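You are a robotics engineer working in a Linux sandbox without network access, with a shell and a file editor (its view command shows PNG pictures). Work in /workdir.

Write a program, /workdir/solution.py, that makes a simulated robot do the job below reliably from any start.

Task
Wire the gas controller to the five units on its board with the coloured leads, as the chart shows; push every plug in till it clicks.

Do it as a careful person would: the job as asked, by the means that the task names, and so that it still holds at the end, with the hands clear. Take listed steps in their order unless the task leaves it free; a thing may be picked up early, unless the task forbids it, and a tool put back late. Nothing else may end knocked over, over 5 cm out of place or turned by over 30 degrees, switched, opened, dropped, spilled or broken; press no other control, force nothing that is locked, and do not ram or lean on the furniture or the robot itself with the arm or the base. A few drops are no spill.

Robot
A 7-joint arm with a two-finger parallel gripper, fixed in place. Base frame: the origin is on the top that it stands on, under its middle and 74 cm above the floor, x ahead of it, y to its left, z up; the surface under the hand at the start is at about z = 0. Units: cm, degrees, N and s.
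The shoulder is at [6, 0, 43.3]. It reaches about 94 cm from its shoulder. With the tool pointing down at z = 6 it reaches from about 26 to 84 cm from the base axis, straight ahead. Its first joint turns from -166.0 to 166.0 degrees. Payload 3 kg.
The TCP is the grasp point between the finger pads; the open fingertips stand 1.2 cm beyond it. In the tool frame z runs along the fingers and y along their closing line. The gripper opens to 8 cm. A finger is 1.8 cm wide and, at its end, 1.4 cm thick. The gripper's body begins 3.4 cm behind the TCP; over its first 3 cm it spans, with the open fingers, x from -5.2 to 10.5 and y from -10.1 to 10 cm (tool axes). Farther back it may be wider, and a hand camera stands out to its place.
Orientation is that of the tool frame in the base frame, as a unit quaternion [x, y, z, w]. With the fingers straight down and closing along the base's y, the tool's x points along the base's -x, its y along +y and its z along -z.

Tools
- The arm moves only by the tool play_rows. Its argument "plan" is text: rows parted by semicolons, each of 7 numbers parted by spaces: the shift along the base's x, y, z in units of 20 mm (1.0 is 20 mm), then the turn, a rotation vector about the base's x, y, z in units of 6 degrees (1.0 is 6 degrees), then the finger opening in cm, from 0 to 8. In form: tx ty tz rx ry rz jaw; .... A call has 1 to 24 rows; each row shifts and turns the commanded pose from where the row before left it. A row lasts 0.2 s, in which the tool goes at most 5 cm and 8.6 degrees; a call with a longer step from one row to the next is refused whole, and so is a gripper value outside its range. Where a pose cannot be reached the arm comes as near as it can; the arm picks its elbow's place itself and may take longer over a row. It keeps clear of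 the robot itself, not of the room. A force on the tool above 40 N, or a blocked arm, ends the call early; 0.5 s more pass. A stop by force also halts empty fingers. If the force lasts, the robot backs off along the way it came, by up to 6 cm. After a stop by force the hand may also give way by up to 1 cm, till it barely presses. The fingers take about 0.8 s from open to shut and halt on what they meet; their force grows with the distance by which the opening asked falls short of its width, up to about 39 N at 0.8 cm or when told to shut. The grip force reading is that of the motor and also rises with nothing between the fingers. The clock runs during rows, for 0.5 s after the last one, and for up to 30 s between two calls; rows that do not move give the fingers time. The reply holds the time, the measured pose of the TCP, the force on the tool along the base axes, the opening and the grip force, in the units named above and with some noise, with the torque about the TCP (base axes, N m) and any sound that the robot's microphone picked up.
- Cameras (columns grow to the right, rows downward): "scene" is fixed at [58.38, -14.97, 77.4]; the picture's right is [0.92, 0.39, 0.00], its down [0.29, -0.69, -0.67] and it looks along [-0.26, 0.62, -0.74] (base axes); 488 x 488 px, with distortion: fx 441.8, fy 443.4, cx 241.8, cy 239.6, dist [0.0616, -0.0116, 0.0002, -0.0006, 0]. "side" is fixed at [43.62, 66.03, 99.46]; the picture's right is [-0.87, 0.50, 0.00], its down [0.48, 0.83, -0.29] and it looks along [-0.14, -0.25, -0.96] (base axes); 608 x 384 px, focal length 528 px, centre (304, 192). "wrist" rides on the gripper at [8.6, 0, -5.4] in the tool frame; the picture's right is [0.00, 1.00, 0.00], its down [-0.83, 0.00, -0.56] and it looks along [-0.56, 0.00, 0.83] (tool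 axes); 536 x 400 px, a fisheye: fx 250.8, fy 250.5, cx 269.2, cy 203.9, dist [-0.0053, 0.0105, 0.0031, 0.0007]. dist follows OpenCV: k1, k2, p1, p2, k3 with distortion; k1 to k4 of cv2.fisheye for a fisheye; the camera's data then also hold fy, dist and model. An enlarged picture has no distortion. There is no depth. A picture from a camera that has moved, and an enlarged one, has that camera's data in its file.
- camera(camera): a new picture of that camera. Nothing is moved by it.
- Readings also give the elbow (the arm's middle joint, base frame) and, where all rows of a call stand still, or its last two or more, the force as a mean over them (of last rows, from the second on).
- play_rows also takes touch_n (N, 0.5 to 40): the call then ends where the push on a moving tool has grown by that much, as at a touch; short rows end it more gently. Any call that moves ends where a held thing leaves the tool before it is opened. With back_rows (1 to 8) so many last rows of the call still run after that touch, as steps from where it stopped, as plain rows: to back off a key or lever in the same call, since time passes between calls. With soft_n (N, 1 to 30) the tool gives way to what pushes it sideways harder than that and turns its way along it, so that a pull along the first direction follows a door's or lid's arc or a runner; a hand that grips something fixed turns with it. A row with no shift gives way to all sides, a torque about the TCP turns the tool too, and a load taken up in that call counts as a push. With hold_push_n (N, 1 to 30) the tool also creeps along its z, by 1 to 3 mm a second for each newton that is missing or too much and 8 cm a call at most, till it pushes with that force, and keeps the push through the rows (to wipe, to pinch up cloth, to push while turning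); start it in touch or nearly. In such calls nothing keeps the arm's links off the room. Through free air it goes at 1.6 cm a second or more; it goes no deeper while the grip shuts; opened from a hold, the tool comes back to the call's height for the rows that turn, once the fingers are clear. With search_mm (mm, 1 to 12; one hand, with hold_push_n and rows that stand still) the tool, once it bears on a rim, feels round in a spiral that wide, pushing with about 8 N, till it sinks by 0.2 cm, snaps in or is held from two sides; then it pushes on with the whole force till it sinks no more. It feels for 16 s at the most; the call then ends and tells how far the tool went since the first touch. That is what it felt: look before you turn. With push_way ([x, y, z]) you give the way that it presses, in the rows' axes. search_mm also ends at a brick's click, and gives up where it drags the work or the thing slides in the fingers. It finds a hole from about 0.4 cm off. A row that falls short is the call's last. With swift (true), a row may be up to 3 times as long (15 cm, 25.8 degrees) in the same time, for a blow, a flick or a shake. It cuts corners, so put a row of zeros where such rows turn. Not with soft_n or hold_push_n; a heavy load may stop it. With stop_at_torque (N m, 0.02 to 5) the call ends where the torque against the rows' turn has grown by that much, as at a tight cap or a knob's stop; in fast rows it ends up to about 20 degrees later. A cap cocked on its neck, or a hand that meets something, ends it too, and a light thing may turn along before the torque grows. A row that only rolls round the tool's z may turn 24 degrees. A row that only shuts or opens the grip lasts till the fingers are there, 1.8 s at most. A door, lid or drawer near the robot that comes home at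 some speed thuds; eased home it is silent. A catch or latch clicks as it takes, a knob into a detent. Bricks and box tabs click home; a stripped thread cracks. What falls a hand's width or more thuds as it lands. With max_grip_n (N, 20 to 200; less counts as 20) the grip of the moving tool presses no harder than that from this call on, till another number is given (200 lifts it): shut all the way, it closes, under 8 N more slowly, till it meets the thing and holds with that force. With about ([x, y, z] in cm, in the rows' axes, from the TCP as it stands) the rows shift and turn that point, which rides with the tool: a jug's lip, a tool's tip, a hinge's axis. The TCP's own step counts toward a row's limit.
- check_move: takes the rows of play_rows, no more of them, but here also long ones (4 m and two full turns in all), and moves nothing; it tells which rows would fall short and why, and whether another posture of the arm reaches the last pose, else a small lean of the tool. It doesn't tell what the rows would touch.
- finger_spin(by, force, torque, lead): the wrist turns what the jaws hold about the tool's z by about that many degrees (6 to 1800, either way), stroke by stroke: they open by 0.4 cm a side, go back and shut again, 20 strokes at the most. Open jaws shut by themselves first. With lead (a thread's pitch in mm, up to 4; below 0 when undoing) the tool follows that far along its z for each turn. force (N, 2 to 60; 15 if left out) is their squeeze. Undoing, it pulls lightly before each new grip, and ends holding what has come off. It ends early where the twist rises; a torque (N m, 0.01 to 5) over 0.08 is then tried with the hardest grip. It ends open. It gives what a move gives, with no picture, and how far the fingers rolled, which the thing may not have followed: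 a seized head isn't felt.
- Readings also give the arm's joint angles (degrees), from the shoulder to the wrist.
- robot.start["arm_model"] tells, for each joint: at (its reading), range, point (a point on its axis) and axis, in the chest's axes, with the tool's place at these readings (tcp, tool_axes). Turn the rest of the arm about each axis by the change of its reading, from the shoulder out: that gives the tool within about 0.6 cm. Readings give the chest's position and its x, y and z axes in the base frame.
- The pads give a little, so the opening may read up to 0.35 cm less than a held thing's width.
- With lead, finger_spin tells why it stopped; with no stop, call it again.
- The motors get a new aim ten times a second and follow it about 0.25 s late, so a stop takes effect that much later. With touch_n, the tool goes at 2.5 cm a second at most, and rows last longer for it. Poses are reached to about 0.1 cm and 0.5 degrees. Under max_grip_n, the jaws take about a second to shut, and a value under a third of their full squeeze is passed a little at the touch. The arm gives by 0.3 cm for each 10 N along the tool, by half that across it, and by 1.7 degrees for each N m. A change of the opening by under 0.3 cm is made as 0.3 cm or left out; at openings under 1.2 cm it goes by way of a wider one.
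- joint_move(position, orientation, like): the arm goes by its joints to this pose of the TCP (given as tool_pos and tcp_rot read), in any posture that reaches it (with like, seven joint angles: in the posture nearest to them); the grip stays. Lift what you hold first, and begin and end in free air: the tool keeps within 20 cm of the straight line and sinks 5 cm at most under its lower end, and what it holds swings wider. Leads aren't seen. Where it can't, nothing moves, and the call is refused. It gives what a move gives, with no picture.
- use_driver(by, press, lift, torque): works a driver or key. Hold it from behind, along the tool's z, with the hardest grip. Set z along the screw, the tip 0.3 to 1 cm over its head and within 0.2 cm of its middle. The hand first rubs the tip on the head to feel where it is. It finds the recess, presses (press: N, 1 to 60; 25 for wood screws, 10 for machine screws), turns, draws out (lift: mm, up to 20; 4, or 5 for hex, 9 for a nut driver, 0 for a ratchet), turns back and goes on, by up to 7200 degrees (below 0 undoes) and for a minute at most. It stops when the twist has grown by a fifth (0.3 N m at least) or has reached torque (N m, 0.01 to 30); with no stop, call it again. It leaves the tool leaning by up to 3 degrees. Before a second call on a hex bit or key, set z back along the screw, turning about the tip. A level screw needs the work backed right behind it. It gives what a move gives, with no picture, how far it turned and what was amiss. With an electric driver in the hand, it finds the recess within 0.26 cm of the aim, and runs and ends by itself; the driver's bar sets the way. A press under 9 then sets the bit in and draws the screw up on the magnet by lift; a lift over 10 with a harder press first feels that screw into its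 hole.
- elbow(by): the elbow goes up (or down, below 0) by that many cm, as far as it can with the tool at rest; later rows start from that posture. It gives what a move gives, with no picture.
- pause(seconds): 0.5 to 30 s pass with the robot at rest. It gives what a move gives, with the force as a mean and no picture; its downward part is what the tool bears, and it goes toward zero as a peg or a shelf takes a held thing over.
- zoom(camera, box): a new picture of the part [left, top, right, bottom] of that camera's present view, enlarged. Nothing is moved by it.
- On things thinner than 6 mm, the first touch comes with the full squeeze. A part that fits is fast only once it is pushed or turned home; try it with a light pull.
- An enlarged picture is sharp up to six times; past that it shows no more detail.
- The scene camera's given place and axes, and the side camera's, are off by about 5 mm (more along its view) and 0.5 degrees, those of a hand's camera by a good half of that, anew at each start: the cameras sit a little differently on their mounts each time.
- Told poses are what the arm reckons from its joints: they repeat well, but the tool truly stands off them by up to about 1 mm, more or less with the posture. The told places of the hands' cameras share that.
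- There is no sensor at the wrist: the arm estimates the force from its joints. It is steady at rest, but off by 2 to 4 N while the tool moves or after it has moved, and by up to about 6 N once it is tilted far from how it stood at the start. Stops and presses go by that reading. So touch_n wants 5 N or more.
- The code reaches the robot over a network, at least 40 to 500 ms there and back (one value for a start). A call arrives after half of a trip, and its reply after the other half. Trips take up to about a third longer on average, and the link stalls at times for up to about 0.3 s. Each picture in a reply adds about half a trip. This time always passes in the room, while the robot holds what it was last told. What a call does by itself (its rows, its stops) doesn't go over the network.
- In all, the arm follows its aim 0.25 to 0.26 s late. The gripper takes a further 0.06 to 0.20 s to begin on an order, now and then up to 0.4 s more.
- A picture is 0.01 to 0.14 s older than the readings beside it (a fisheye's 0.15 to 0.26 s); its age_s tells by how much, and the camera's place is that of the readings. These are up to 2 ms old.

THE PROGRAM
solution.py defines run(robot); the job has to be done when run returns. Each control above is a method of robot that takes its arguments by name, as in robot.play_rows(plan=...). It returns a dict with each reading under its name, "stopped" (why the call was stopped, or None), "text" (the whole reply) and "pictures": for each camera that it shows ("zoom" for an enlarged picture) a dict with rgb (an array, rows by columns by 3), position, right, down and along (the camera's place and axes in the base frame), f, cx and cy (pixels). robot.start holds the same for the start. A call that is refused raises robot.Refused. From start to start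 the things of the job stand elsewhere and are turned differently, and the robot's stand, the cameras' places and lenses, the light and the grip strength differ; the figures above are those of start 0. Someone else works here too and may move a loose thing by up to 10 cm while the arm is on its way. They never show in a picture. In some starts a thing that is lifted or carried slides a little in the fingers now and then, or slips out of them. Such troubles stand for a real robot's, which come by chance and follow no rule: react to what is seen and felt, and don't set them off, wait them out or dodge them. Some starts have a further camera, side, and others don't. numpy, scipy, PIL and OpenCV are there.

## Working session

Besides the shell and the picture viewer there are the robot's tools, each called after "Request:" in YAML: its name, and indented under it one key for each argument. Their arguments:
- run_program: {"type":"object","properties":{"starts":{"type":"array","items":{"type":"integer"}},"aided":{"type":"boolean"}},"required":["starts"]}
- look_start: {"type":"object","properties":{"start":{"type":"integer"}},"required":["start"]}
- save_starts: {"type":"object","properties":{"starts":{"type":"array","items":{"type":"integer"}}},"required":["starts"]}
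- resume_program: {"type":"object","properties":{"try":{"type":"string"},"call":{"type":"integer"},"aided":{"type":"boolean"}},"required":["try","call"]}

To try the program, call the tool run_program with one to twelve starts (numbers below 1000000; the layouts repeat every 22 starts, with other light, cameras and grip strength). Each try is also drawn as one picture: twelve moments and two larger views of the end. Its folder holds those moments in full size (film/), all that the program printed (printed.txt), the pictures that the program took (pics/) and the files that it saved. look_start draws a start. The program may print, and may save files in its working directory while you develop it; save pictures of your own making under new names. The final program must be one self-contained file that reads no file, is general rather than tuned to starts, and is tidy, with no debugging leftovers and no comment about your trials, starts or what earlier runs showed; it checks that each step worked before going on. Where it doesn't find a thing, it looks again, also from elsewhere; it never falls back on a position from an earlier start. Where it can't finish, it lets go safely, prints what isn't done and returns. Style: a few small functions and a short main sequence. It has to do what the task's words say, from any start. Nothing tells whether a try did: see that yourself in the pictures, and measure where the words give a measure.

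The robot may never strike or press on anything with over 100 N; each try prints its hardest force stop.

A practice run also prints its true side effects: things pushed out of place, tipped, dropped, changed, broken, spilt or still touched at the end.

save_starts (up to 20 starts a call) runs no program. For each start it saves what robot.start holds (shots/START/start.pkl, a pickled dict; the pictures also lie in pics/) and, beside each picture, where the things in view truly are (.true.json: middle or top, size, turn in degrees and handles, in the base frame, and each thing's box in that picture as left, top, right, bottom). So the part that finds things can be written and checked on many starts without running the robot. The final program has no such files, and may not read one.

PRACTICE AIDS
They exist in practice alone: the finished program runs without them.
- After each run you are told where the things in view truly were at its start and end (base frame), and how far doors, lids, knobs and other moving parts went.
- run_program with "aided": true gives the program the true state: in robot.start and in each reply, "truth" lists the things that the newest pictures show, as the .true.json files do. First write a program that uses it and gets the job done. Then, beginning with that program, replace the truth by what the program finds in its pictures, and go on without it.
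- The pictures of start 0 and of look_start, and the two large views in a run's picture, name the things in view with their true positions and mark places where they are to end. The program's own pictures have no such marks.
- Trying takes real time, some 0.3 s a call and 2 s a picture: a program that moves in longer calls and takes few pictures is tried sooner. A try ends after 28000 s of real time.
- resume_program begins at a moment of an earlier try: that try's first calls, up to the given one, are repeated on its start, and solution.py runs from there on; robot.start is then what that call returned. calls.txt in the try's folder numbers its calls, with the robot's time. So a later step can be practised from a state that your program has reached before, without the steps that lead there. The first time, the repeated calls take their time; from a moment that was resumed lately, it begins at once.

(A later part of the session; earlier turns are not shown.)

```bash
cd /workdir && cat src/35_board.py src/40_plugs.py src/45_chart.py
```

```text
class Board:
    """Frame at the foot of the middle port: x out of the sockets, y along them, z up."""

    def __init__(self, origin, yaw):
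        self.origin, self.yaw, self.axes = np.array(origin, float), yaw, turn('z', yaw)
        self.ports, self.units = [], []

    def to_base(self, points):
        return self.origin + np.asarray(points, float) @ self.axes.T

    def from_base(self, points):
        return (points - self.origin) @ self.axes

    def socket(self, y):
        return self.to_base([0, y, SOCKET_Z])


def socket_pixels(pic, board):
    """Pixels and rough board places of the socket-sized dark rectangles with a pale border."""
    cell = 0.03
    middle = board.from_base(pic['position'] + 20 * pic['along'])[1]
    face = board.to_base(grid([0], np.arange(middle - 18, middle + 18, cell), np.arange(-1, 9, cell))[0])
    grey = cv2.GaussianBlur(sample(pic, face).mean(2), (0, 0), 1.5)
    dark = grey < 0.55 * ndimage.maximum_filter(grey, int(1.5 / cell))
    labels, _ = ndimage.label(ndimage.binary_opening(dark, iterations=2))
    found = []
    for k, box in enumerate(ndimage.find_objects(labels), 1):
        blob = ndimage.binary_fill_holes(labels[box] == k)
        spread = np.argwhere(blob).std(0) * cell * 12 ** 0.5
        if np.abs(np.log(spread / SOCKET_SIZE + 1e-6)).max() > 0.25 or blob.sum() * cell ** 2 < 0.97 * spread.prod():
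            continue
        point = face[box][blob].mean(0)
        ray = point - pic['position']
        found.append((project(pic, point), board.from_base(point + ray * (SOCKET_Z - point[2]) / ray[2])))
    return found


def line_up_views(hand, pics, board):
    """The sockets seen, as (place along the board, picture, pixel), with each picture's places shifted onto those before it."""
    seen = []
    for pic in pics:
        found = [(y, pixel) for pixel, (x, y, _) in socket_pixels(hand.corrected(pic), board) if abs(x) < 4]
        shift = min(np.arange(-2.5, 2.6, 0.1),
                    key=lambda shift: abs(shift) / 5 + sum(min([1.6] + [abs(y + shift - s[0]) for s in seen]) for y, _ in found))
        seen += [(y + shift, pic, pixel) for y, pixel in found]
    return sorted(seen, key=lambda s: s[0])


def fit_board(hand, pics, board):
    """Fit the row of sockets and the hand camera's mounting error to the pictures. None if they don't show it."""
    seen = line_up_views(hand, pics, board)
    places = np.array([s[0] for s in seen])
    which = np.r_[0, np.cumsum(np.diff(places) > 1.6)]
    if which[-1] != 9:
        return None

    def moved(p):
        return Board(board.to_base([p[6], 0, 0]), board.yaw + p[7])

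    def misfit(p):
        errors = [(project(hand.corrected(pic, p[:6]), moved(p).socket(p[8 + k])) - pixel) * 20 / pic['f'] / 0.04
                  for (_, pic, pixel), k in zip(seen, which)]
        return np.r_[np.ravel(errors), p[:3] / 0.25, p[3:6] / 0.25]

    fit = least_squares(misfit, np.r_[np.zeros(8), [places[which == k].mean() for k in range(10)]], loss='soft_l1')
    row = fit.x[8:]
    first = np.argmin([row[k + 4] - row[k] for k in range(6)])
    if abs(row[first + 4] - row[first] - 4 * PORT_PITCH) > 0.4 or np.median(abs(fit.fun)) > 2:
        return None
    hand.mount_error = fit.x[:6]
    ports = row[first:first + 5]
    board = Board(moved(fit.x).to_base([0, ports.mean(), 0]), board.yaw + fit.x[7])
    board.ports = list(PORT_PITCH * np.arange(-2, 3))
    board.units = [y - ports.mean() for y in row if y not in ports]
    board.dbg = fit, np.bincount(which)
    return board


# ---------------------------------------------------------------- the leads

def table_colour(pics):
    logs = np.concatenate([np.log(pic['rgb'][::3, ::3].reshape(-1, 3) + 6.0) for pic in pics])
    r, g, b = logs.T
    return np.median(logs[(r - g > 0.15) & (r - g > 1.3 * (g - b)) & (r - g < 0.8)], 0)


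def paint(pic, table):
    """Add maps to the picture: how much each pixel looks like each colour, like any lead and like black (0 to 1)."""
    r, g, b = (np.log(cv2.GaussianBlur(pic['rgb'].astype(np.float32), (0, 0), 0.5 + pic['f'] / 2000) + 6) - table).transpose(2, 0, 1)
    warm, sallow, light = r - g, g - b, (r + g + b) / 3
    tests = {'green': [(-warm - 0.35) / 0.4, (sallow + 0.2) / 0.25],
             'blue': [(-warm - 0.2) / 0.35, (-sallow - 0.2) / 0.3],
             'red': [(warm - 0.15) / 0.35, (0.6 - sallow) / 0.3],
             'yellow': [(sallow - 0.35) / 0.35, (warm + 0.6) / 0.2],
             'white': [(-warm - 0.06) / 0.18, (light + 0.35) / 0.7, (warm + 0.6) / 0.15, (0.35 - abs(sallow)) / 0.15],
             'black': [(-light - 0.1) / 0.4, (-warm - 0.02) / 0.15, (warm + 0.6) / 0.15, (0.4 - abs(sallow)) / 0.15]}
    maps = {name: np.clip(np.min(t, 0), 0, 1).astype(np.float32) for name, t in tests.items()}
    return {**pic, **maps, 'lead': np.max([maps[colour] for colour in COLOURS], 0)}


def hidden(eye, points, box):
    """Whether a box (middle, half sizes) lies between the eye and each point."""
    with np.errstate(divide='ignore', invalid='ignore'):
        cuts = np.array([(np.add(box[0], sign * np.array(box[1])) - eye) / (points - eye) for sign in (-1, 1)])
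    enter, leave = cuts.min(0).max(-1), cuts.max(0).min(-1)
    return (enter < leave) & (enter < 1) & (leave > 0)


def box_corners(box, rounding):
    return box[0] + grid(*[(-h, h) for h in np.array(box[1]) - rounding]).reshape(-1, 3)


def outline(pic, pose, corners, rounding, others):
    """Visible points on the outline of a convex part of the plug, and the outward directions there."""
    eye = (pic['position'] - pose[0]) @ pose[1]
    pixels = project(pic, pose[0] + corners @ pose[1].T).astype(np.float32)
    ring = corners[cv2.convexHull(pixels, returnPoints=False).ravel()]
    points, normals = [], []
    for a, b in zip(ring, np.roll(ring, 1, 0)):
        out = np.cross(b - a, a - eye)
        out *= np.sign(out @ (a - corners.mean(0))) / np.linalg.norm(out)
        for t in np.linspace(0.04, 0.96, int(3 + 6 * np.linalg.norm(b - a))):
            points.append(a + t * (b - a) + rounding * out)
            normals.append(out)
    points, normals = np.array(points), np.array(normals)
    free = ~np.any([hidden(eye, points, (c, np.add(half, 0.06))) for c, half in others], 0)
    return points[free], normals[free]


def find_edges(pic, colour, pose, reach):
    """For each outline point: it, its outward direction, the nearest edge in the picture and that edge's strength."""
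    steps, found = np.linspace(-reach, reach, 41), []
    boot = np.array([[x, r * np.cos(t), r * np.sin(t)] for x, r in BOOT_CONE for t in np.arange(12) * np.pi / 6])
    for name, *part in ((colour, box_corners(BODY, 0.12), 0.12, [NOSE, BOOT, CORD]),
                        ('black', box_corners(NOSE, 0.05), 0.05, [BODY]), ('black', boot, 0, [BODY, CORD])):
        points, normals = outline(pic, pose, *part)
        if len(points):
            normals = normals @ pose[1].T
            rays = (pose[0] + points @ pose[1].T)[:, None] + steps[:, None] * normals[:, None]
            inside = sample(pic, rays, pic[name])
            drop = -ndimage.gaussian_filter1d(inside, 1 + 0.6 / reach, order=1, mode='nearest')
            change = ndimage.gaussian_filter1d(np.log(sample(pic, rays) + 12), 1, axis=1, order=1, mode='nearest')
            sharp = np.minimum(np.linalg.norm(change, axis=2), 0.1) * np.maximum.accumulate(inside, 1) * (colour != 'white')
            best = ((drop + 3 * sharp) * np.exp(-(steps / reach) ** 2)).argmax(1)
            strength = np.clip(np.maximum(drop, 0).sum(1) * 2, 0, 1) * (abs(steps[best]) < 0.9 * reach)
            found.append((points, normals, rays[np.arange(len(best)), best], strength))
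    return found


def fit_plug(pics, colour, pose, slack):
    """The plug's pose from its outline, and the share of the outline that fits.

    slack: the likely shifts along and turns about the plug's own axes (x is toward its nose).
    """
    def moved(p):
        shift, twist = np.split(p * slack, 2)
        return pose[0] + pose[1] @ shift, pose[1] @ Rotation.from_rotvec(twist, degrees=True).as_matrix()

    def gaps(p):
        place, axes = moved(p)
        return ((place + points @ axes.T - edges) * normals).sum(1)

    def misfit(p):
        d, scale = gaps(p) * strength, reach / 4
        return np.r_[np.sign(d) * np.sqrt(np.log1p((d / scale) ** 2)) * scale / 0.08, p]

    p = np.zeros(6)
    for reach in (0.6, 0.45, 0.3, 0.2, 0.13):
        found = [part for pic in pics for part in find_edges(pic, colour, moved(p), reach)]
        points, normals, edges, strength = (np.concatenate(x) for x in zip(*found))
        p = least_squares(misfit, p, method='lm').x
    fit_plug.dbg = points, normals, gaps(p), strength
    return moved(p), np.mean((strength > 0.5) & (abs(gaps(p)) < 0.08))


def plug_evidence(pic, colour, places, yaws):
    """How well a plug lying at each place with its nose toward each yaw explains the picture."""
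    def seen(name, *axes):
        spots = grid(*axes).reshape(-1, 3)
        points = places[:, None, None] + np.array([spots @ turn('z', yaw).T for yaw in yaws])
        return sample(pic, points.reshape(-1, len(spots), 3), pic[name]).reshape(len(places), len(yaws), -1)

    own, any_lead = (seen(name, [-1.1, -0.4, 0.4, 1.1], [-0.7, 0, 0.7], [0.75, 0]).mean(2) for name in (colour, 'lead'))
    body = own + np.minimum(0.7 * (any_lead - own), 0.3)
    beside = seen(colour, [-1, 0, 1], [-1.3, 1.3], [-0.4, 0.6]).mean(2)
    ends = seen('black', [-1.8, 1.7, 2.1], [-0.2, 0.2], [0.3]).mean(2) + seen('black', [2.0], [-0.45, 0.45], [0.3]).mean(2)
    cord = seen(colour, [-2.6, -3.2], np.arange(-0.6, 0.7, 0.2), [-0.1])
    ahead = seen(colour, [2.6, 3.2], np.arange(-0.6, 0.7, 0.2), [-0.1])
    return body * (2 - beside + 0.5 * ends + 0.5 * (cord.max(2) - ahead.max(2))) / 2.5


def spot_plugs(pic, colour, area):
    """Plugs of a colour on the table within a grid of points: (evidence, plug), best first."""
    cell = np.linalg.norm(area[0, 1] - area[0, 0])
    small, wide = (ndimage.uniform_filter(sample(pic, area, pic[colour]), int(size / cell) | 1) for size in (1.7, 5))
    fill = ndimage.gaussian_filter(small - wide, 0.4 / cell)
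    peaks = np.argwhere((fill == ndimage.maximum_filter(fill, int(2.5 / cell))) & (fill > 0.25))
    yaws, found = np.arange(0, 360, 10), []
    for peak in sorted(map(tuple, peaks), key=lambda peak: -fill[peak])[:8]:
        places = area[peak] + grid(*[np.arange(-0.6, 0.7, 0.2)] * 2, [0]).reshape(-1, 3)
        score = plug_evidence(pic, colour, places, yaws)
        i, j = np.unravel_index(score.argmax(), score.shape)
        if score[i, j] > 0.5:
            pose, match = fit_plug([pic], colour, (places[i], turn('z', yaws[j])), ON_TABLE)
            found.append((score[i, j] * match, Plug(colour, *pose)))
    return sorted(found, key=lambda f: -f[0])


# ---------------------------------------------------------------- the chart

def unit_label(pics, board, y):
    """The name printed over a unit's socket, upright and cut to size."""
    pic = min(pics, key=lambda pic: abs(board.from_base(pic['position'])[1] - y))
    face = grid([0], y + np.arange(-70, 70) * 0.03, np.arange(5.3, 4.3, -0.03))[0].transpose(1, 0, 2)
    grey = sample(pic, board.to_base(face)).mean(2)
    columns = np.flatnonzero((grey > (np.percentile(grey, 25) + np.percentile(grey, 97)) / 2).mean(0) > 0.2)
    return grey[:, max(columns[0] - 5, 0):columns[-1] + 6]


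def read_chart(pic, labels, board):
    """For each lead colour, the places along the board of its two sockets. None if the chart isn't readable."""
    flat = grid([0], np.arange(-32, 38, 0.1), np.arange(18, -18, -0.1))[0].transpose(1, 0, 2)
    sheet = board.to_base(flat @ turn('y', -25).T + [-25, 0, 13])
    ink, words = np.indices(sheet.shape[:2], np.float32).sum(0) % 2 * 4 - sample(pic, sheet).mean(2), []
    for label, y in zip(labels, board.units):
        matches = []
        for size, stretch in itertools.product(np.geomspace(0.4, 1.1, 16), (0.85, 1, 1.15)):
            word = cv2.resize(label, None, fx=size * stretch, fy=size, interpolation=cv2.INTER_AREA)
            _, score, _, corner = cv2.minMaxLoc(cv2.matchTemplate(ink, word, cv2.TM_CCOEFF_NORMED))
            matches.append((score, corner[1] + word.shape[0] // 2, corner[0] + word.shape[1] // 2, y))
        words.append(max(matches))
    scores, rows, columns, units = np.array(sorted(words, key=lambda w: w[1])).T
    pitch = np.diff(rows).mean()
    read_chart.dbg = scores, rows, columns
    if scores.min() < 0.55 or np.ptp(np.diff(rows)) > 0.4 * pitch or np.ptp(columns) > 1.5 * pitch:
        return None
    share = np.full((5, 5), 0.05)
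    for k, colour in enumerate(COLOURS):
        if colour != 'white':
            bars = sample(pic, sheet, pic[colour])
            share[:, k] = [cv2.getRectSubPix(bars, (int(pitch), int(0.8 * pitch)), (c - 2.5 * pitch, r + 0.1 * pitch)).mean()
                           for r, c in zip(rows, columns)]
    order = linear_sum_assignment(-share)[1]
    if any(share[row].argmax() != k for row, k in enumerate(order)):
        return None
    read_chart.dbg += share.max(1),
    return {COLOURS[k]: sorted([port, unit]) for k, port, unit in zip(order, board.ports, units)}
```

```bash
cd /workdir && cat src/50_room.py src/55_look.py
```

```text
# ---------------------------------------------------------------- room for the hand

def fixed_blocks(board):
    """What the hand must keep off, as rows of (x, y, yaw, half length, half width, top)."""
    blocks = [(-5, 2, 5, 32, BOARD_TOP), (-4, 0, 4, 8.6, UNIT_TOP), (-6, 0, 2.2, 8.6, 6.9)]
    for y, top in zip(board.units, FITTING_TOPS):
        blocks += [(-2.2, y, 2.2, 2.8, UNIT_TOP), (-2.5, y, *((1.0, 1.6) if top > 6.2 else (2.0, 2.0)), top)]
    stand = (0, 4.8, 0, 14.3, 17.2, 10.2)
    return [(*board.to_base([x, y, 0])[:2], board.yaw, *rest) for x, y, *rest in blocks] + [stand]


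def plug_block(plug):
    return (*(plug.place + 0.2 * plug.axes[:, 0])[:2], heading(plug.axes[:, 0]), 2.2, 0.9, plug.place[2] + 0.85)


def clearance(grasp, blocks):
    """The least distance of the hand's underside from the table and the blocks, in cm; below 0 where it is in them."""
    finger = grid([-0.9, 0, 0.9], [0, 0.5, 1], np.linspace(1.2, -3.4, 8))
    finger[..., 1] = grasp.jaw / 2 + finger[..., 1] * (1.15 + 0.3 * (1.2 - finger[..., 2]))
    palm = grid(np.linspace(-2.5, 2.5, 6), np.linspace(-10.2, 10.2, 28), [-3.2])
    camera = grid(np.linspace(-5.3, 10.6, 20), np.linspace(-3, 3, 7), [-3.2])
    points = np.concatenate([part.reshape(-1, 3) for part in (finger, finger * [1, -1, 1], palm, camera)])
    x, y, z = (grasp.position + points @ tool_rotation(grasp.angles).T).T[:, :, None]
    bx, by, yaw, length, width, top = np.array(blocks).T
    along = ((x - bx) + 1j * (y - by)) * np.exp(-1j * np.radians(yaw))
    return min(z.min(), np.max([abs(along.real) - length, abs(along.imag) - width, z - top], 0).min())


def grasp_at(point, angles, jaw):
    """The grasp that has the middle of the finger pads at a point."""
    return Grasp(point - PAD_MIDDLE * tool_rotation(angles)[:, 2], np.array(angles, float), jaw)


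def grasps_along(point, direction, rolls, twists, lifts, jaw):
    """Ways to take a thing that lies along a direction, with the camera behind it or ahead: (awkwardness, grasp)."""
    for side, leans in ((-1, (8, 0, 15, -6, 21, -12)), (1, (-12, -22, 0, -32, 10))):
        for lean, roll, twist, lift in itertools.product(leans, rolls, twists, lifts):
            angles = (heading(side * direction) + twist, roll, lean - side * pitch(direction))
            cost = abs(lean - leans[0]) / 8 + abs(roll) / 5 + abs(twist) / 6 + lift / 0.15
            yield cost, grasp_at(point + lift * UP, angles, jaw(twist))


def by_ends(plug, side, lean, lift):
    """The grasp that has the fingertips on the plug's end faces, just clear of its nose and its boot."""
    angles = (heading(plug.axes[:, 0]) + 90 * side, -side * pitch(plug.axes[:, 0]), lean)
    return grasp_at(plug.place + lift * UP - 1.45 * tool_rotation(angles)[:, 2], angles, 4.0)


def held_pose(plug, grasp):
    """The plug's pose in the tool frame, once the pads have squared it up."""
    rotation = tool_rotation(grasp.angles)
    nose = rotation.T @ plug.axes[:, 0] * [1, 0, 1]
    nose /= np.linalg.norm(nose)
    left = np.array([0, -np.sign(nose[0]), 0])
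    return rotation.T @ (plug.place - grasp.position) * [1, 0, 1], np.array([nose, left, np.cross(nose, left)]).T


def plug_at_home(board, colour, y):
    return Plug(colour, board.to_base([HOME_DEPTH, y, SOCKET_Z]), turn('z', board.yaw + 180))


def tool_for(plug, held):
    """The grasp that puts a plug, held at that pose in the tool frame, at its pose."""
    rotation = plug.axes @ held[1].T
    return Grasp(plug.place - rotation @ held[0], tool_angles(rotation), 1.8)


# ---------------------------------------------------------------- looking

class Bench:
    """What is known of the work: the board, the wiring asked for and the plugs."""

    def __init__(self, hand, board, table, wiring):
        self.hand, self.board, self.table, self.wiring = hand, board, table, wiring
        self.filled, self.unclicked, self.loose, self.phantoms, self.side_error = {}, set(), [], [], 0.0
        self.spots = board.to_base(grid(np.arange(-2, 35, 0.25), np.arange(-48, 46, 0.25), [0.8])[:, :, 0])
        self.clutter = {colour: np.zeros(self.spots.shape[:2]) for colour in COLOURS}

    def empty_sockets(self, colour):
        return [y for y in self.wiring[colour] if y not in self.filled]

    def known_plugs(self, colour):
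        return [plug for plug in [*self.filled.values(), *self.loose] if plug.colour == colour]

    def blocks(self):
        return fixed_blocks(self.board) + [plug_block(plug) for plug in [*self.filled.values(), *self.loose]]

    def look(self, at=None, reach=None):
        return paint(self.hand.look(at, reach), self.table)

    def hover(self, x, y, z):
        """Take the hand over a board place, as near as it reaches; near the stand it leans in, to spare the wrist."""
        hand = self.hand
        inward = hand.shoulder - self.board.to_base([x, y, 0])
        reach = np.linalg.norm(inward)
        position = hand.shoulder - inward * np.clip(reach, 30, 73) / reach + z * UP
        ahead, left, _ = inward @ self.board.axes / reach * np.clip(50 - 0.85 * (reach + z), 0, 16)
        hand.go(position, (self.board.yaw, left, -ahead))


def find_board(hand, fixed_pics, aside):
    """The board, measured with the hand camera, and the labels of its units. None if it isn't found."""
    for origin, yaw in board_guesses(fixed_pics):
        board, pics = Board(origin, yaw), []
        if not 35 < np.linalg.norm((board.to_base([6, 0, 0]) - hand.shoulder)[:2]) < 75:
            continue
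        hand.rise(36)
        hand.go(board.to_base([12, 0, 36]), (yaw, 0, 0))
        if hand.is_twisted():
            hand.untwist(board.to_base([12, 0, 36]), (yaw, 0, 0))
        for x, y, z, swing, lean in SOCKET_VIEWS:
            place = board.to_base([x, y + aside + x * np.tan(np.radians(swing)), z])
            hand.go(place, (yaw + swing, 0, lean), **({} if pics else {'touch_n': SNAG_N}))
            pics.append(hand.look(board.socket(y), 11.5))
            if len(socket_pixels(pics[0], board)) < 3:
                break
        board = fit_board(hand, pics, board)
        board = board and fit_board(hand, pics, board)
        if board:
            square_on = [hand.corrected(pic) for pic, view in zip(pics, SOCKET_VIEWS) if view[3:] == (0, 10)]
            return board, [unit_label(square_on, board, y) for y in board.units]
    return None


def study_bench(hand):
    """Find the board and read the chart, from new places where a look fails. None if that can't be done."""
    pics = hand.robot.start['pictures']
    for aside in (0, 2, -2, 3):
        found = find_board(hand, [pic for name, pic in pics.items() if name != 'wrist'], aside)
        if found:
            (board, labels), y = found, 4 + 3 * aside
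            hand.go(board.to_base([22, y, 18]), (board.yaw, 0, 0))
            table = table_colour([hand.look()])
            hand.go(board.to_base([14, y, 26]), (board.yaw, 0, 48))
            wiring = read_chart(paint(hand.look(board.to_base([-24, y, 13]), 27), table), labels, board)
            if wiring:
                return Bench(hand, board, table, wiring)
        hand.rise(45)
        pics = {name: hand.robot.camera(camera=name)['pictures'][name] for name in pics if name != 'wrist'}
    return None


def is_mistaken(bench, plug, pic):
    """Whether what was taken for a loose plug is one that sits in its socket, or one of the hand's own fingers."""
    eye, (position, rotation) = pic['position'], pic['pose']
    ray = (plug.place - eye) / np.linalg.norm(plug.place - eye)
    return (any(home.colour == plug.colour and np.linalg.norm(np.cross(home.place - eye, ray)) < 1.5 for home in bench.filled.values())
            or any(hidden((eye - position) @ rotation, (plug.place - position) @ rotation, box) for box in OPEN_FINGERS))


def sweep(bench, x, y, z):
    """Look over the table from a board place and from either side of it; note where the leads lie and give the plugs seen."""
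    along, stops, found = bench.board.from_base(bench.spots[0])[:, 1], y + np.array([-22, 0, 22]), []
    for stop in stops[::1 if bench.board.from_base(bench.hand.position)[1] < 0 else -1]:
        bench.hover(x, stop, z)
        pic = bench.look()
        farther = abs(along - stop) - abs(along - stops[:, None]).min(0)
        for colour in COLOURS:
            bench.clutter[colour][:, farther == 0] = sample(pic, bench.spots[:, farther == 0] - 0.5 * UP, pic[colour])
        for colour in filter(bench.empty_sockets, COLOURS):
            for evidence, plug in spot_plugs(pic, colour, bench.spots[:, farther < 10]):
                doubts = sum(is_same(plug, other) for other in bench.phantoms) + (not 0 < bench.board.from_base(plug.place)[0] < 31)
                if not is_mistaken(bench, plug, pic):
                    found.append((evidence - 0.25 * doubts, plug))
    return found


def is_same(plug, other):
    return plug.colour == other.colour and np.linalg.norm(plug.place - other.place) < 3


def survey(bench):
    """Find the loose plugs, looking from further places while any is missing."""
    hand, found = bench.hand, []
    hand.jaw = 8
    hand.rise()
    if hand.is_twisted():
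        bench.hover(20, 0, 24)
        hand.untwist(bench.board.to_base([22, -6, 32]), (bench.board.yaw, 0, 0))
    for *place, least in SURVEY_VIEWS:
        found, bench.loose = found + sweep(bench, *place), []
        for evidence, plug in sorted(found, key=lambda f: -f[0]):
            if evidence > least and len(bench.known_plugs(plug.colour)) < 2 and not any(is_same(plug, other) for other in bench.loose):
                bench.loose.append(plug)
        if len(bench.loose) + len(bench.filled) == 10:
            return
        note('short', len(bench.loose) + len(bench.filled))


def is_covered(pic, plug):
    """Whether another lead is seen in front of the plug's top."""
    top = plug.place + grid(np.arange(-1.2, 0.9, 0.1), np.arange(-0.7, 0.8, 0.1), [0.8])[:, :, 0] @ plug.axes.T
    is_covered.dbg = np.mean(sample(pic, top, pic['lead'] - pic[plug.colour]) > 0.5)
    return np.mean(sample(pic, top, pic['lead'] - pic[plug.colour]) > 0.5) > 0.05


def look_closely(bench, plug):
    """The plug as two near views show it (None if it isn't there), and whether another lead lies over it."""
    (x, y, _), pics = bench.board.from_base(plug.place), []
    for side in (-4.5, 4.5):
        bench.hover(max(x - 3, 10), np.clip(y, -26, 24) + side, TRAVEL_Z)
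        pics.append(bench.look(plug.place, 5.5))
    area = [*plug.place[:2], 0.8] + grid(*[np.arange(-4, 4, 0.2)] * 2, [0])[:, :, 0]
    guesses = [found for pic in pics for _, found in spot_plugs(pic, plug.colour, area)[:1]]
    fits = [fit_plug(pics, plug.colour, guess[1:], ANYWHERE) for guess in guesses]
    pose, match = max(fits, key=lambda fit: fit[1], default=(None, 0))
    look_closely.dbg = pics, match
    if match < 0.4:
        return None, False
    plug = Plug(plug.colour, *pose)
    return plug, all(is_covered(pic, plug) for pic in pics)


def look_in_socket(bench, home):
    """The plug that should sit in a socket, as it is seen there. None if it is seen from neither side."""
    y, bench.hand.jaw = bench.board.from_base(home.place)[1], 8
    for side in (3, -5):
        bench.hover(6, np.clip(y, -24, 24) + side, TRAVEL_Z + 1)
        pose, match = fit_plug([bench.look(home.place, 4)], home.colour, home[1:], IN_SOCKET)
        note('socket', home.colour, 'm%.2f' % match, (pose[0] - home.place) @ bench.board.axes)
        if match > 0.3:
            return Plug(home.colour, *pose)
    return None


def trace_cord(bench, plug, length):
    """Follow a plug's cord from its boot, across other leads, for so many cm at most; gives the points where it is seen."""
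    place, way, found = plug.place - 1.9 * plug.axes[:, 0], -plug.axes[:, 0], []
    for step in range(length):
        if step % 15 == 0:
            x, y, _ = bench.board.from_base(place + 6 * way)
            bench.hover(np.clip(x - 3, 9, 22), np.clip(y, -26, 24), 15)
            pic = bench.look()
        place[2] = np.interp(step, [0, 4 + 2.5 * plug.place[2]], [plug.place[2], 0.25])
        ways = np.array([turn('z', heading(way) + bend)[:, 0] for bend in range(-32, 33, 4)])
        own, leads = (sample(pic, place + ways[:, None] * np.arange(0.8, 3.0, 0.1)[:, None], pic[name]).mean(1) for name in (plug.colour, 'lead'))
        best = (ndimage.gaussian_filter1d(own + 0.3 * (leads - own), 1.0) - 0.005 * abs(np.arange(-8, 9))).argmax()
        way = ways[best]
        if own[best] > 0.25:
            found.append(CordPoint(step, place, way, pic))
        elif step > 4 + (found[-1].length if found else 0):
            break
        place = place + way
    return found


def in_hand(hand, colour, held):
    """The plug that is held at that pose in the tool frame."""
    position, rotation = hand.pose()
    return Plug(colour, position + rotation @ held[0], rotation @ held[1])


def measure_hold(bench, colour, held):
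    """The pose of the held plug in the tool frame. None if the fingers don't hold it properly."""
    hand, guess = bench.hand, in_hand(bench.hand, colour, held)
    if not hand.holds_flat():
        return None
    pose, match = fit_plug([bench.look(guess.place, 2.8)], colour, guess[1:], IN_FINGERS)
    note('hold', colour, 'm%.2f' % match, (pose[0] - guess.place) @ guess.axes, err=Plug(colour, *pose))
    if match < 0.5:
        return None
    return held_pose(Plug(colour, *pose), Grasp(hand.pose()[0], tool_angles(hand.pose()[1]), 0))
```

```bash
cd /workdir && cat src/60_act.py
```

```text
# ---------------------------------------------------------------- choosing a grasp

def first_possible(hand, options, blocks):
    """Of the options (awkwardness, grasp, later grasps...), the best that the hand has room and reach for, or None.

    Grasps like one that has missed come last.
    """
    def awkwardness(option):
        cost, (position, angles, _) = option[:2]
        misses = sum(np.linalg.norm(miss.position - position) < 1.2 and abs(wrap(miss.angles - angles)).max() < 20 for miss in hand.misses)
        wrists = np.array([hand.wrist_angle(grasp.position, grasp.angles[0]) for grasp in option[1:]])
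        return cost + 10 * misses + np.maximum(abs(wrists[[0, -1]]) - 145, 0).sum() / 8 + max(np.ptp(wrists) - 200, 0) / 3

    roomy = (option[1:] for option in sorted(options, key=awkwardness) if clearance(option[1], blocks) > 0.05)
    for grasps in itertools.islice(roomy, 70):
        heights = [(g, z) for g in grasps for z in (TRAVEL_Z, g.position[2] + 2.5, g.position[2], TRAVEL_Z)]
        if hand.can_reach(*[([*g.position[:2], z], g.angles) for g, z in heights]):
            return grasps
    return None


def free_spots(bench, plug, least, trail=0.0):
    """Open places for the plug, at least so far off, that its lead reaches without much bending: (awkwardness, pose).

    The trail is how far behind the plug the lead is held. After a long one, the plug points back the way it came.
    """
    spots, others = bench.spots, bench.known_plugs(plug.colour)
    anchor = others[0].place if others else plug.place - LEAD_LENGTH * plug.axes[:, 0]
    ways = (plug.place - spots if trail > 7.5 else spots - anchor) * [1, 1, 0] + 1e-6
    holds = spots - trail * ways / np.linalg.norm(ways, axis=-1, keepdims=True)
    distance, span, reach = np.linalg.norm([spots - plug.place, holds - anchor, holds - bench.hand.shoulder], axis=-1)
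    slack = LEAD_LENGTH - trail - 3.5 * (len(bench.empty_sockets(plug.colour)) == 1) - span
    (x, y, _), (hold_x, _, _) = (np.moveaxis(bench.board.from_base(places), -1, 0) for places in (spots, holds))
    faults = [least - distance, -2 * slack, 0.2 * slack, 14 - x, x - 24, -30 - y, y - 26,
              3 * (11 - hold_x), 3 * (hold_x - 27), 36 - reach, (reach - 68) / 2]
    room = 0.25 * ndimage.distance_transform_edt(sum(bench.clutter[colour] for colour in COLOURS if colour != plug.colour) < 0.5)
    bend = abs(wrap(heading(np.moveaxis(ways, -1, 0)) - heading(plug.axes[:, 0])))
    costs = np.maximum(faults, 0).sum(0) + 0.12 * distance + bend / 30 - 1.5 * np.minimum(room, 3.5)
    for _ in range(3):
        best = np.unravel_index(costs.argmin(), costs.shape)
        yield costs[best], Plug(plug.colour, spots[best], turn('z', heading(ways[best])))
        costs[np.linalg.norm(spots - spots[best], axis=-1) < 6] = np.inf


def grasps_to_insert(bench, plug, y):
    """Grasps on the plug, each with its awkwardness and with the same grasp before the socket and at it."""
    home, blocks = plug_at_home(bench.board, plug.colour, y), fixed_blocks(bench.board)
    point, rolls = plug.place - 0.3 * plug.axes[:, 0] + 0.47 * UP, (0, 7, -7, 12, -12, 17, -17)
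    for cost, grasp in grasps_along(point, plug.axes[:, 0], rolls, (0, 15, -15), (0, 0.2), lambda twist: 2.7 + abs(twist) / 40):
        end = tool_for(home, held_pose(plug, grasp))
        if clearance(end, blocks) > 0.1:
            yield cost, grasp, end._replace(position=end.position + 2.8 * bench.board.axes[:, 0]), end


def cord_grasps(colour, cord):
    """Grasps on a cord, each with its awkwardness: best near the plug and where the fingers meet no other lead."""
    for (length, place, way, pic), twist in itertools.product(cord, (0, 25, -25, 50, -50)):
        jaw = 1.8 + 1.7 * np.tan(np.radians(abs(twist)))
        patch = grid(np.arange(-1.1, 1.2, 0.2), np.linspace(-1, 1, 41) * (jaw / 2 + 1.6), [0, 1.5]).reshape(12, -1, 3)
        points = place + patch @ turn('z', heading(way) + twist).T
        others = np.mean(sample(pic, points, pic['lead'] - pic[colour]) > 0.6)
        for cost, grasp in grasps_along(place + 0.58 * UP, -way, (0,), (twist,), (0,), lambda _: jaw):
            yield cost + length / 2 + 150 * others, grasp


def grasps_to_lay_out(bench, plug, tip):
    """Grasps on the plug's ends, each with its awkwardness and with the pose that lays it on an open place.

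    With a tip of 1 or -1, those come first that roll it, that way round, onto its next face.
    """
    leans, blocks = [(22, 22), (-22, -22), (-44, -44)] + [(26, -48), (-48, 26)] * abs(tip), bench.blocks()
    for (cost, spot), swing, side, (first, last) in itertools.product(free_spots(bench, plug, 5), (0, 50, -50), (1, -1), leans):
        grasps = by_ends(plug, side, first, -0.05), by_ends(spot._replace(axes=turn('z', swing) @ spot.axes), side, last, 0.1)
        leans_over_board = max(tool_rotation(grasp.angles)[:, 2] @ bench.board.axes[:, 0] for grasp in grasps) > 0.45
        roll = np.sign(side * (first - last))
        if not leans_over_board and clearance(grasps[1], blocks) > 0.05:
            yield cost + abs(swing) / 25 + abs(first) / 15 + (0 if roll == tip else 6 if roll else 18), *grasps


# ---------------------------------------------------------------- moving leads

def go_down(hand, grasp):
    """Bring the open fingers down to a grasp. False if the way is barred."""
    hand.jaw, above = grasp.jaw, grasp.position + 2.5 * UP
    hand.accept_pose()
    if not (hand.go([*above[:2], TRAVEL_Z], grasp.angles) and hand.go(above, step=0.5, touch_n=SNAG_N) and hand.settle(above, grasp.angles)):
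        return False
    if hand.go(grasp.position, step=0.3, touch_n=8):
        return True
    return hand.position[2] < grasp.position[2] + 0.45 and hand.go(hand.position + 0.1 * UP)


def pick(hand, grasp, least, jaw=0):
    """Go down to the grasp and shut the fingers. False, with the hand drawn back, unless they stop at that gap or wider."""
    if go_down(hand, grasp) and hand.grip(jaw) > least:
        return True
    note('missed', hand.gap(), hand.pose()[0] - grasp.position)
    hand.misses.append(grasp)
    let_go(hand, grasp.jaw)
    return False


def let_go(hand, jaw):
    """Open the fingers a little and draw them up; where a cord has caught on the hand, give way to it first."""
    hand.grip(jaw)
    hand.go(hand.position + 2.5 * UP, step=0.6)
    for _ in range(3):
        if hand.rise(step=1, touch_n=SNAG_N):
            return
        hand.go(hand.position + 4 * turn('z', heading(hand.force()))[:, 0] - UP, step=1, touch_n=SNAG_N)


def carry(hand, position, angles):
    """Take the held lead over a place at travelling height. False if its cord catches or it slips out."""
    hand.rise(step=1, touch_n=SNAG_N)
    if not hand.now['stopped']:
        hand.go([*position[:2], TRAVEL_Z], angles, step=1.5, touch_n=SNAG_N)
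    return not hand.now['stopped']


def put_down(hand, target, origin):
    """Lay down what is held with the hand at a target, or back at its origin if the cord catches on the way."""
    if not carry(hand, target.position, target.angles):
        target = origin
        carry(hand, target.position, target.angles)
    hand.go([*hand.position[:2], target.position[2] + 2], step=1, touch_n=SNAG_N)
    hand.go([*hand.position[:2], target.position[2] + 0.2], step=0.3, touch_n=8)
    let_go(hand, max(3.0, origin.jaw + 0.4))


def set_down(bench, plug, grasp, least=0):
    """Lay the held lead out with its plug on an open place."""
    hand, held = bench.hand, held_pose(plug, grasp)
    _, spot = next(free_spots(bench, plug, least, np.linalg.norm((plug.place - grasp.position)[:2])))
    target = tool_for(spot, held)
    wrist = hand.wrist_angle(target.position, target.angles[0], near=hand.wrist_angle(grasp.position, grasp.angles[0]))
    note('lay', bench.board.from_base(plug.place), '->', bench.board.from_base(spot.place), 'hand', bench.board.from_base(target.position), round(wrap(target.angles[0] - grasp.angles[0])), round(wrist))
    put_down(hand, target._replace(angles=target.angles + [wrist - np.clip(wrist, -150, 150), 0, 0]), grasp)


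def move_by_ends(bench, plug, tip):
    """Take a plug by its ends to an open place; with a tip, roll it off its side on the way. False if it can't be taken so."""
    hand, (plug, covered) = bench.hand, look_closely(bench, plug)
    found = plug and not covered and first_possible(hand, grasps_to_lay_out(bench, plug, tip), bench.blocks())
    note('byends', tip, found and [(bench.board.from_base(g.position), g.angles - [bench.board.yaw, 0, 0]) for g in found], err=plug)
    if not (found and pick(hand, found[0], 2.3)):
        return False
    note('  ends', hand.gap())
    put_down(hand, found[1], found[0])
    return True


def move_by_cord(bench, colour, cord, blocks):
    """Take a lead by its cord, draw its plug from under what lies on it, and lay it out on an open place."""
    hand = bench.hand
    found = first_possible(hand, cord_grasps(colour, cord), blocks)
    note('shift', found and min(cord, key=lambda point: np.linalg.norm((point.place - found[0].position)[:2])).length, len(cord), found and found[0].angles - [bench.board.yaw, 0, 0])
    if found and pick(hand, found[0], 0.15):
        length, place, way, _ = min(cord, key=lambda point: np.linalg.norm((point.place - found[0].position)[:2]))
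        hand.go(hand.position + 2.5 * UP, step=1)
        hand.go(hand.position + 4 * way + 2 * UP, step=1, touch_n=SNAG_N)
        set_down(bench, Plug(colour, place - (length + 1.9) * way + 0.4 * UP, turn('z', heading(-way))), found[0], least=5)


def fetch(bench, colour, attempt):
    """Bring a lead's unseen end onto an open place: from where its cord runs off the table, or following it from its other plug."""
    x, y, _ = np.moveaxis(bench.board.from_base(bench.spots), -1, 0)
    rim = (bench.clutter[colour] > 0.5) & (abs(x - 29) < 2) & (abs(y) < 38)
    if rim.sum() > 10 and attempt % 3 < 2:
        outer = bench.spots[rim][x[rim].argmax()]
        inner = bench.spots[rim & (np.linalg.norm(bench.spots - outer, axis=-1) < 4)].mean(0)
        cord = [point._replace(length=point.length + 12) for point in trace_cord(bench, Plug(colour, outer, turn('z', heading(outer - inner))), 15)]
    else:
        cord = [CordPoint(44 - length, place, -way, pic) for plug in bench.known_plugs(colour)[:1]
                for length, place, way, pic in trace_cord(bench, plug, 43) if length > 15 and bench.board.from_base(place)[0] < 31]
    note('fetch', rim.sum(), len(cord), cord and (cord[-1].length, bench.board.from_base(cord[-1].place)))
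    move_by_cord(bench, colour, cord, bench.blocks())


def take(bench, plug, y):
    """Grasp a plug, and nothing with it, so that it can go into a socket, and lift it.

    Gives the grasp, or None, and whether the plug has turned out not to lie on a broad face.
    """
    hand = bench.hand
    found = first_possible(hand, grasps_to_insert(bench, plug, y), bench.blocks())
    if not found:
        note('nograsp')
    if not (found and pick(hand, found[0], 1.3)):
        return None, False
    grasp = Grasp(hand.pose()[0], found[0].angles, hand.gap())
    taken = in_hand(hand, plug.colour, held_pose(plug, grasp))
    bad = is_covered(bench.look(taken.place, 2.8), taken)
    note('grasp', grasp.angles - [bench.board.yaw, 0, 0], 'gap', hand.gap(), hand.force(), 'cover %.2f' % is_covered.dbg, 'BAD' * int(bad))
    if bad or not hand.holds_flat():
        let_go(hand, found[0].jaw)
        return None, not -0.1 < grasp.jaw - FLAT_GAP < 0.45
    hand.go(hand.position + 2.5 * UP, step=1)
    hand.go([*(hand.position - 1.5 * plug.axes[:, 0])[:2], TRAVEL_Z], step=1, touch_n=SNAG_N)
    return grasp, False


# ---------------------------------------------------------------- plugging in

def line_up(bench, y, end, nudge):
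    """Bring the held plug's nose just before its socket, wide of a neighbouring plug until the finger is beside that."""
    hand, (out, along, _) = bench.hand, bench.board.axes.T
    dodge = 0.3 * along * sum(np.sign(y - other) for other in bench.filled if abs(y - other) < 1.5 * PORT_PITCH)
    start = end.position + 1.9 * out + dodge + (bench.side_error + nudge[0]) * along + nudge[1] * UP
    if not (carry(hand, start, end.angles) and hand.go(start + 3 * UP, end.angles, step=1, touch_n=SNAG_N)
            and hand.go(start, step=0.5, touch_n=SNAG_N) and hand.settle(start, end.angles)):
        note(' blocked', hand.force(), (hand.pose()[0] - start) @ bench.board.axes)
        return False
    hand.go(start - 0.6 * out, step=0.3, touch_n=8)
    hand.go(hand.position - dodge, step=0.3)
    return hand.holds_flat()


def rock(hand, nose, axis, swing):
    """Rock the held plug to and fro about its nose."""
    rows = [hand.row(twist=share * swing * axis) for share in (0.5, 0.5, 0, -1, -1, 0, 0.5, 0.5, 0, 0)]
    hand.play(rows, about=nose.tolist())


def push_in(bench, end, held):
    """Feel the held plug into its socket, then press and rock it until it clicks. False if it didn't find the socket."""
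    hand, (out, along, _) = bench.hand, bench.board.axes.T
    snaps, rest = hand.snaps, hand.force()
    nose = tool_rotation(end.angles) @ (held[0] + 2 * held[1][:, 0])
    hand.play(hand.still(10), hold_push_n=30, push_way=(-out).tolist(), search_mm=4)
    hand.accept_pose()
    note(' push', (hand.pose()[0] - end.position) @ bench.board.axes, hand.snaps - snaps, np.round(hand.now['joint angles']))
    if hand.snaps == snaps and (hand.position - end.position) @ out > 0.75:
        hand.go(hand.position + 1.3 * out, step=0.5)
        return False
    for force, axis, swing in ((16, along, 1.5), (22, along, 3), (24, UP, 2)):
        for _ in range(3):
            missing = force - (hand.force() - rest) @ out
            if missing > 3:
                hand.go(hand.position - out * min(missing / 24, 0.7), step=0.3)
        rock(hand, nose, axis, swing)
        note(' rock', (hand.pose()[0] - end.position) @ bench.board.axes, hand.force() - rest, hand.snaps - snaps)
        if hand.snaps > snaps:
            bench.side_error += ((hand.pose()[0] - end.position) @ along - bench.side_error) / min(len(bench.filled) + 1, 3)
            break
    hand.go(hand.pose()[0])
    return True


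def insert(bench, colour, y, held):
    """Carry the held plug to a socket, checking over the bare table how it is held, and push it in. False if it isn't in."""
    hand, home = bench.hand, plug_at_home(bench.board, colour, y)
    over_table, angles = bench.board.to_base([13, np.clip(y, -22, 22), 0]), (tool_for(home, held).angles[0], 0, -12)
    for nudge in NUDGES:
        held = carry(hand, over_table, angles) and measure_hold(bench, colour, held)
        if not held or not -0.6 < (held[0] @ held[1])[0] < 1.2:
            return False
        end = tool_for(home, held)
        if line_up(bench, y, end, nudge) and push_in(bench, end, held):
            return True
    return False


def press_home(bench, plug):
    """Push a plug that sits in its socket from behind, with a finger on either side of its cord. True if it clicked."""
    hand, snaps, (out, along, _) = bench.hand, bench.hand.snaps, bench.board.axes.T
    options = grasps_along(plug.place + 2.8 * out + 0.2 * UP, -out, (0,), (0,), (0,), lambda _: 2.0)
    found = first_possible(hand, options, fixed_blocks(bench.board))
    if found and pick(hand, found[0], 0.5, jaw=1.0):
        wiggle = [hand.row(0.1 * share * way) for way in (UP, along) for share in (1, 0, -1, -1, 0, 1)]
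        hand.play(hand.still(10) + wiggle, hold_push_n=30, push_way=(-out).tolist())
        note(' press', (hand.pose()[0] - found[0].position) @ bench.board.axes, hand.force(), hand.gap(), hand.snaps - snaps)
        hand.go(hand.position + 1.8 * out, step=0.5)
        hand.accept_pose()
        let_go(hand, 2.0)
    return hand.snaps > snaps


def check_socket(bench, colour, y, doubtful=False):
    """Look whether a plug sits in the socket, and press it home if it stands out or hasn't clicked. False if there is none."""
    home = plug_at_home(bench.board, colour, y)
    plug = look_in_socket(bench, home)
    if plug is None:
        bench.filled.pop(y, None)
        return False
    bench.filled[y] = home
    if (doubtful or y in bench.unclicked or np.linalg.norm(plug.place - home.place) > 0.35) and press_home(bench, plug):
        bench.unclicked.discard(y)
    return True


def connect(bench, plug, y, attempt):
    """Put a loose plug into a socket, or else leave it better placed for the next attempt."""
    hand, snaps, (seen, covered) = bench.hand, bench.hand.snaps, look_closely(bench, plug)
    if seen is None:
        note('not there', look_closely.dbg[1])
        return bench.phantoms.append(plug)
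    note('close', seen.colour, 'm%.2f' % look_closely.dbg[1], 'covered' * int(covered), err=seen)
    grasp, askew = (None, False) if covered and attempt % 3 < 2 else take(bench, seen, y)
    if grasp is None:
        if covered or not move_by_ends(bench, seen, tip=askew * (-1) ** attempt):
            move_by_cord(bench, seen.colour, trace_cord(bench, seen, 30), bench.blocks() + [plug_block(seen)])
    elif insert(bench, seen.colour, y, held_pose(seen, grasp)):
        let_go(hand, 2.1)
        bench.filled[y] = plug_at_home(bench.board, seen.colour, y)
        bench.unclicked.discard(y)
        if hand.snaps == snaps:
            bench.unclicked.add(y)
            check_socket(bench, seen.colour, y)
    elif hand.gap() > 0.2:
        set_down(bench, seen, grasp)
```

```bash
cd /workdir && cat src/70_main.py dev.py; cat tab.py
```

```text
# ---------------------------------------------------------------- the job

def next_socket(bench, attempts):
    """The lead and socket to do next: from the board outward, and each lead's unit before its port.

    The ports are filled one beside the other, since the fingers have no room between two plugs.
    A lead that has been handled lies on top of the others, so it is put off only after much trouble.
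    """
    def order(colour, y):
        port = next(place for place in bench.wiring[colour] if place in bench.board.ports)
        if min([abs(port - other) for other in bench.filled if other in bench.board.ports], default=0) > 1.5 * PORT_PITCH:
            return np.inf
        out = np.mean([bench.board.from_base(plug.place)[0] for plug in bench.known_plugs(colour)] or [50])
        handled, early = any(attempts[place] for place in bench.wiring[colour]), y == port and len(bench.empty_sockets(colour)) == 2
        return (0 if handled else 30 + out) + 15 * early + 4 * max(attempts[y] - 3, 0) ** 2

    return min(((colour, y) for colour in COLOURS for y in bench.empty_sockets(colour)), key=lambda socket: order(*socket))


def plug_for(bench, colour, y):
    """Take the plug for a socket off the list of loose ones: the plug farther along the board goes to the socket farther along."""
    sockets, plugs = bench.empty_sockets(colour), [plug for plug in bench.loose if plug.colour == colour]
    along = [bench.board.from_base(plug.place)[1] for plug in plugs]
    middle = np.mean(along if len(plugs) == 2 else sockets)
    plug = next((plug for plug, place in zip(plugs, along) if y == sockets[-1 if place > middle else 0]), None)
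    bench.loose = [other for other in bench.loose if other is not plug]
    return plug


def wire_up(bench):
    """Connect plug after plug, with a fresh look before each, until all are seen to be home."""
    hand, attempts = bench.hand, Counter()
    for _ in range(MOST_TURNS):
        survey(bench)
        note('loose', *['%s(%.0f,%.0f)' % (p.colour[0], *bench.board.from_base(p.place)[:2]) for p in bench.loose],
             '' if len(bench.loose) + len(bench.filled) == 10 else 'MISSING')
        colour, y = next_socket(bench, attempts)
        note('== %s to %.0f' % (colour, y), attempts[y])
        plug, pops = plug_for(bench, colour, y), hand.pops
        if plug:
            connect(bench, plug, y, attempts[y])
        elif not check_socket(bench, colour, y, doubtful=True):
            fetch(bench, colour, attempts[y])
        attempts[y] += 1
        if len(bench.filled) == 10 or hand.pops > pops:
            for y, home in sorted(bench.filled.items()):
                check_socket(bench, home.colour, y, doubtful=hand.pops > pops)
        if len(bench.filled) == 10:
            return


def clear_away(bench):
    """Put down what may still be held, and take the hand well up over the table."""
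    hand = bench.hand
    if hand.jaw == 0 and hand.gap() > 0.2:
        hand.go([*hand.position[:2], 2.0], step=0.5, touch_n=8)
        let_go(hand, 4.4)
    hand.rise()
    bench.hover(20, 0, 26)


def run(robot):
    hand, bench = Hand(robot), None
    try:
        bench = study_bench(hand)
        if bench:
            note('board', bench.board.origin, round(bench.board.yaw, 2), hand.mount_error)
            wire_up(bench)
    except robot.Refused as refusal:
        print('The robot refused a move:', refusal)
    if bench:
        clear_away(bench)
    missing = [colour for colour in COLOURS if bench is None or bench.empty_sockets(colour) or bench.unclicked & {*bench.wiring[colour]}]
    print('Not done: these leads are not fully connected: ' + ', '.join(missing) if missing else 'All five leads are connected.')


# ---- development recorder
import pickle, traceback
np.set_printoptions(precision=2,suppress=True,linewidth=200)
REC=[]
def note(*a,err=None):
    r=REC[0]; s=' '.join(str(x) for x in a)
    if err is not None:
        T=[t for t in r.log[-1][2].get('truth',[]) if t['name']==err.colour+' plug']
        if T:
            t=min(T,key=lambda t:np.linalg.norm(t['centre']-err.place))
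            s+=' err %s yaw %.1f pitch %.1f/%s z%s'%(((err.place+.33*err.axes[:,0]-t['centre'])@turn('z',heading(err.axes[:,0]))).round(2),wrap(heading(err.axes[:,0])-t['yaw']-90),np.degrees(np.arcsin(err.axes[2,0])),t['tilt'],t['centre'][2])
    r.notes.append('%d %s'%(len(r.log)-1,s))
class Rec:
    def __init__(s, robot):
        s.r=robot; s.start=robot.start; s.Refused=robot.Refused; s.log=[('start',{},s.slim(robot.start))]; s.notes=[]
    def slim(s,rep):
        rep=dict(rep); rep['pictures']={c:{**p,'rgb':cv2.imencode('.jpg',np.ascontiguousarray(p['rgb']),[1,88])[1]} for c,p in rep.get('pictures',{}).items()}; return rep
    def __getattr__(s,name):
        def call(**k):
            rep=getattr(s.r,name)(**k); s.log.append((name,k,s.slim(rep)))
            if rep.get('stopped') and 'it sank and' not in rep['stopped'] or 'out of reach' in rep['text'] and name!='check_move': note('   !',(rep.get('stopped') or '').replace('the force on the tool changed by as much as was asked','TOUCH').split(';')[0][11:90] or [l for l in rep['text'].split('\n') if 'reach' in l][0][50:150],rep['ft_force'],np.round(rep['tool_pos'],1))
            if 'heard' in rep['text'] and 'heard: snap\n' not in rep['text']+'\n': note('   ',[l for l in rep['text'].split('\n') if 'heard' in l])
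            return rep
        return call
_run=run
def run(robot):
    rec=Rec(robot); REC[:]=[rec]
    try: _run(rec)
    except Exception: print(traceback.format_exc()[-700:])
    finally: pickle.dump(rec.log,open('log.pkl','wb')); open('notes.txt','w').write('\n'.join(rec.notes)+'\n')
import sys,re
# one letter per event, per socket
for d in sys.argv[1:]:
    seq={};cur=None
    for l in open(d+'/notes.txt'):
        w=l.split()
        if len(w)<2: continue
        if w[1]=='==':
            cur=w[2][0]+w[4]; seq.setdefault(cur,[]).append('%s:'%w[0]); continue
        if cur is None: continue
        e=''
        if w[1]=='grasp':
            g=float(re.search(r'gap ([\d.]+)',l)[1]); e='0' if g<1.3 else 'S' if g<1.62 else 'F' if g<2 else 'D'
            if 'BAD' in l: e+='!'
        elif w[1]=='byends': e=('n' if w[3] in('None','False') else 'u' if w[2]!='0' else 'e')
        elif w[1]=='missed': e='o'
        elif w[1]=='ends' and float(w[2])<2: e='x'
        elif w[1]=='shift': e='t' if w[2]=='None' else 'T'+w[2]
        elif w[1]=='shift:': e='t'
        elif w[1]=='nograsp': e='g'
        elif w[1]=='fetch': e='H'
        elif w[1]=='lay': e='_'
        elif w[1]=='close' and 'covered' in l: e='c'
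        elif w[1]=='not': e='?'
        elif w[1]=='blocked': e='b'
        elif w[1]=='push': e='p'
        elif w[1]=='press': e='P'+w[-1]
        elif 'left the tool' in l: e='SLIP'
        elif 'passed its limit' in l: e='L'+re.search(r'at (\d+) N',l)[1]
        elif 'was blocked' in l: e='BLK'
        elif 'reach' in l or 'short by' in l: e='r'
        elif 'pop' in l: e='POP'
        elif 'thud' in l: e='THUD'
        seq[cur][-1]+=e
    print(d[5:],' | '.join(k+' '+' '.join(v) for k,v in seq.items() if len(v)>1 or not v[0].endswith(':Fp')))
```

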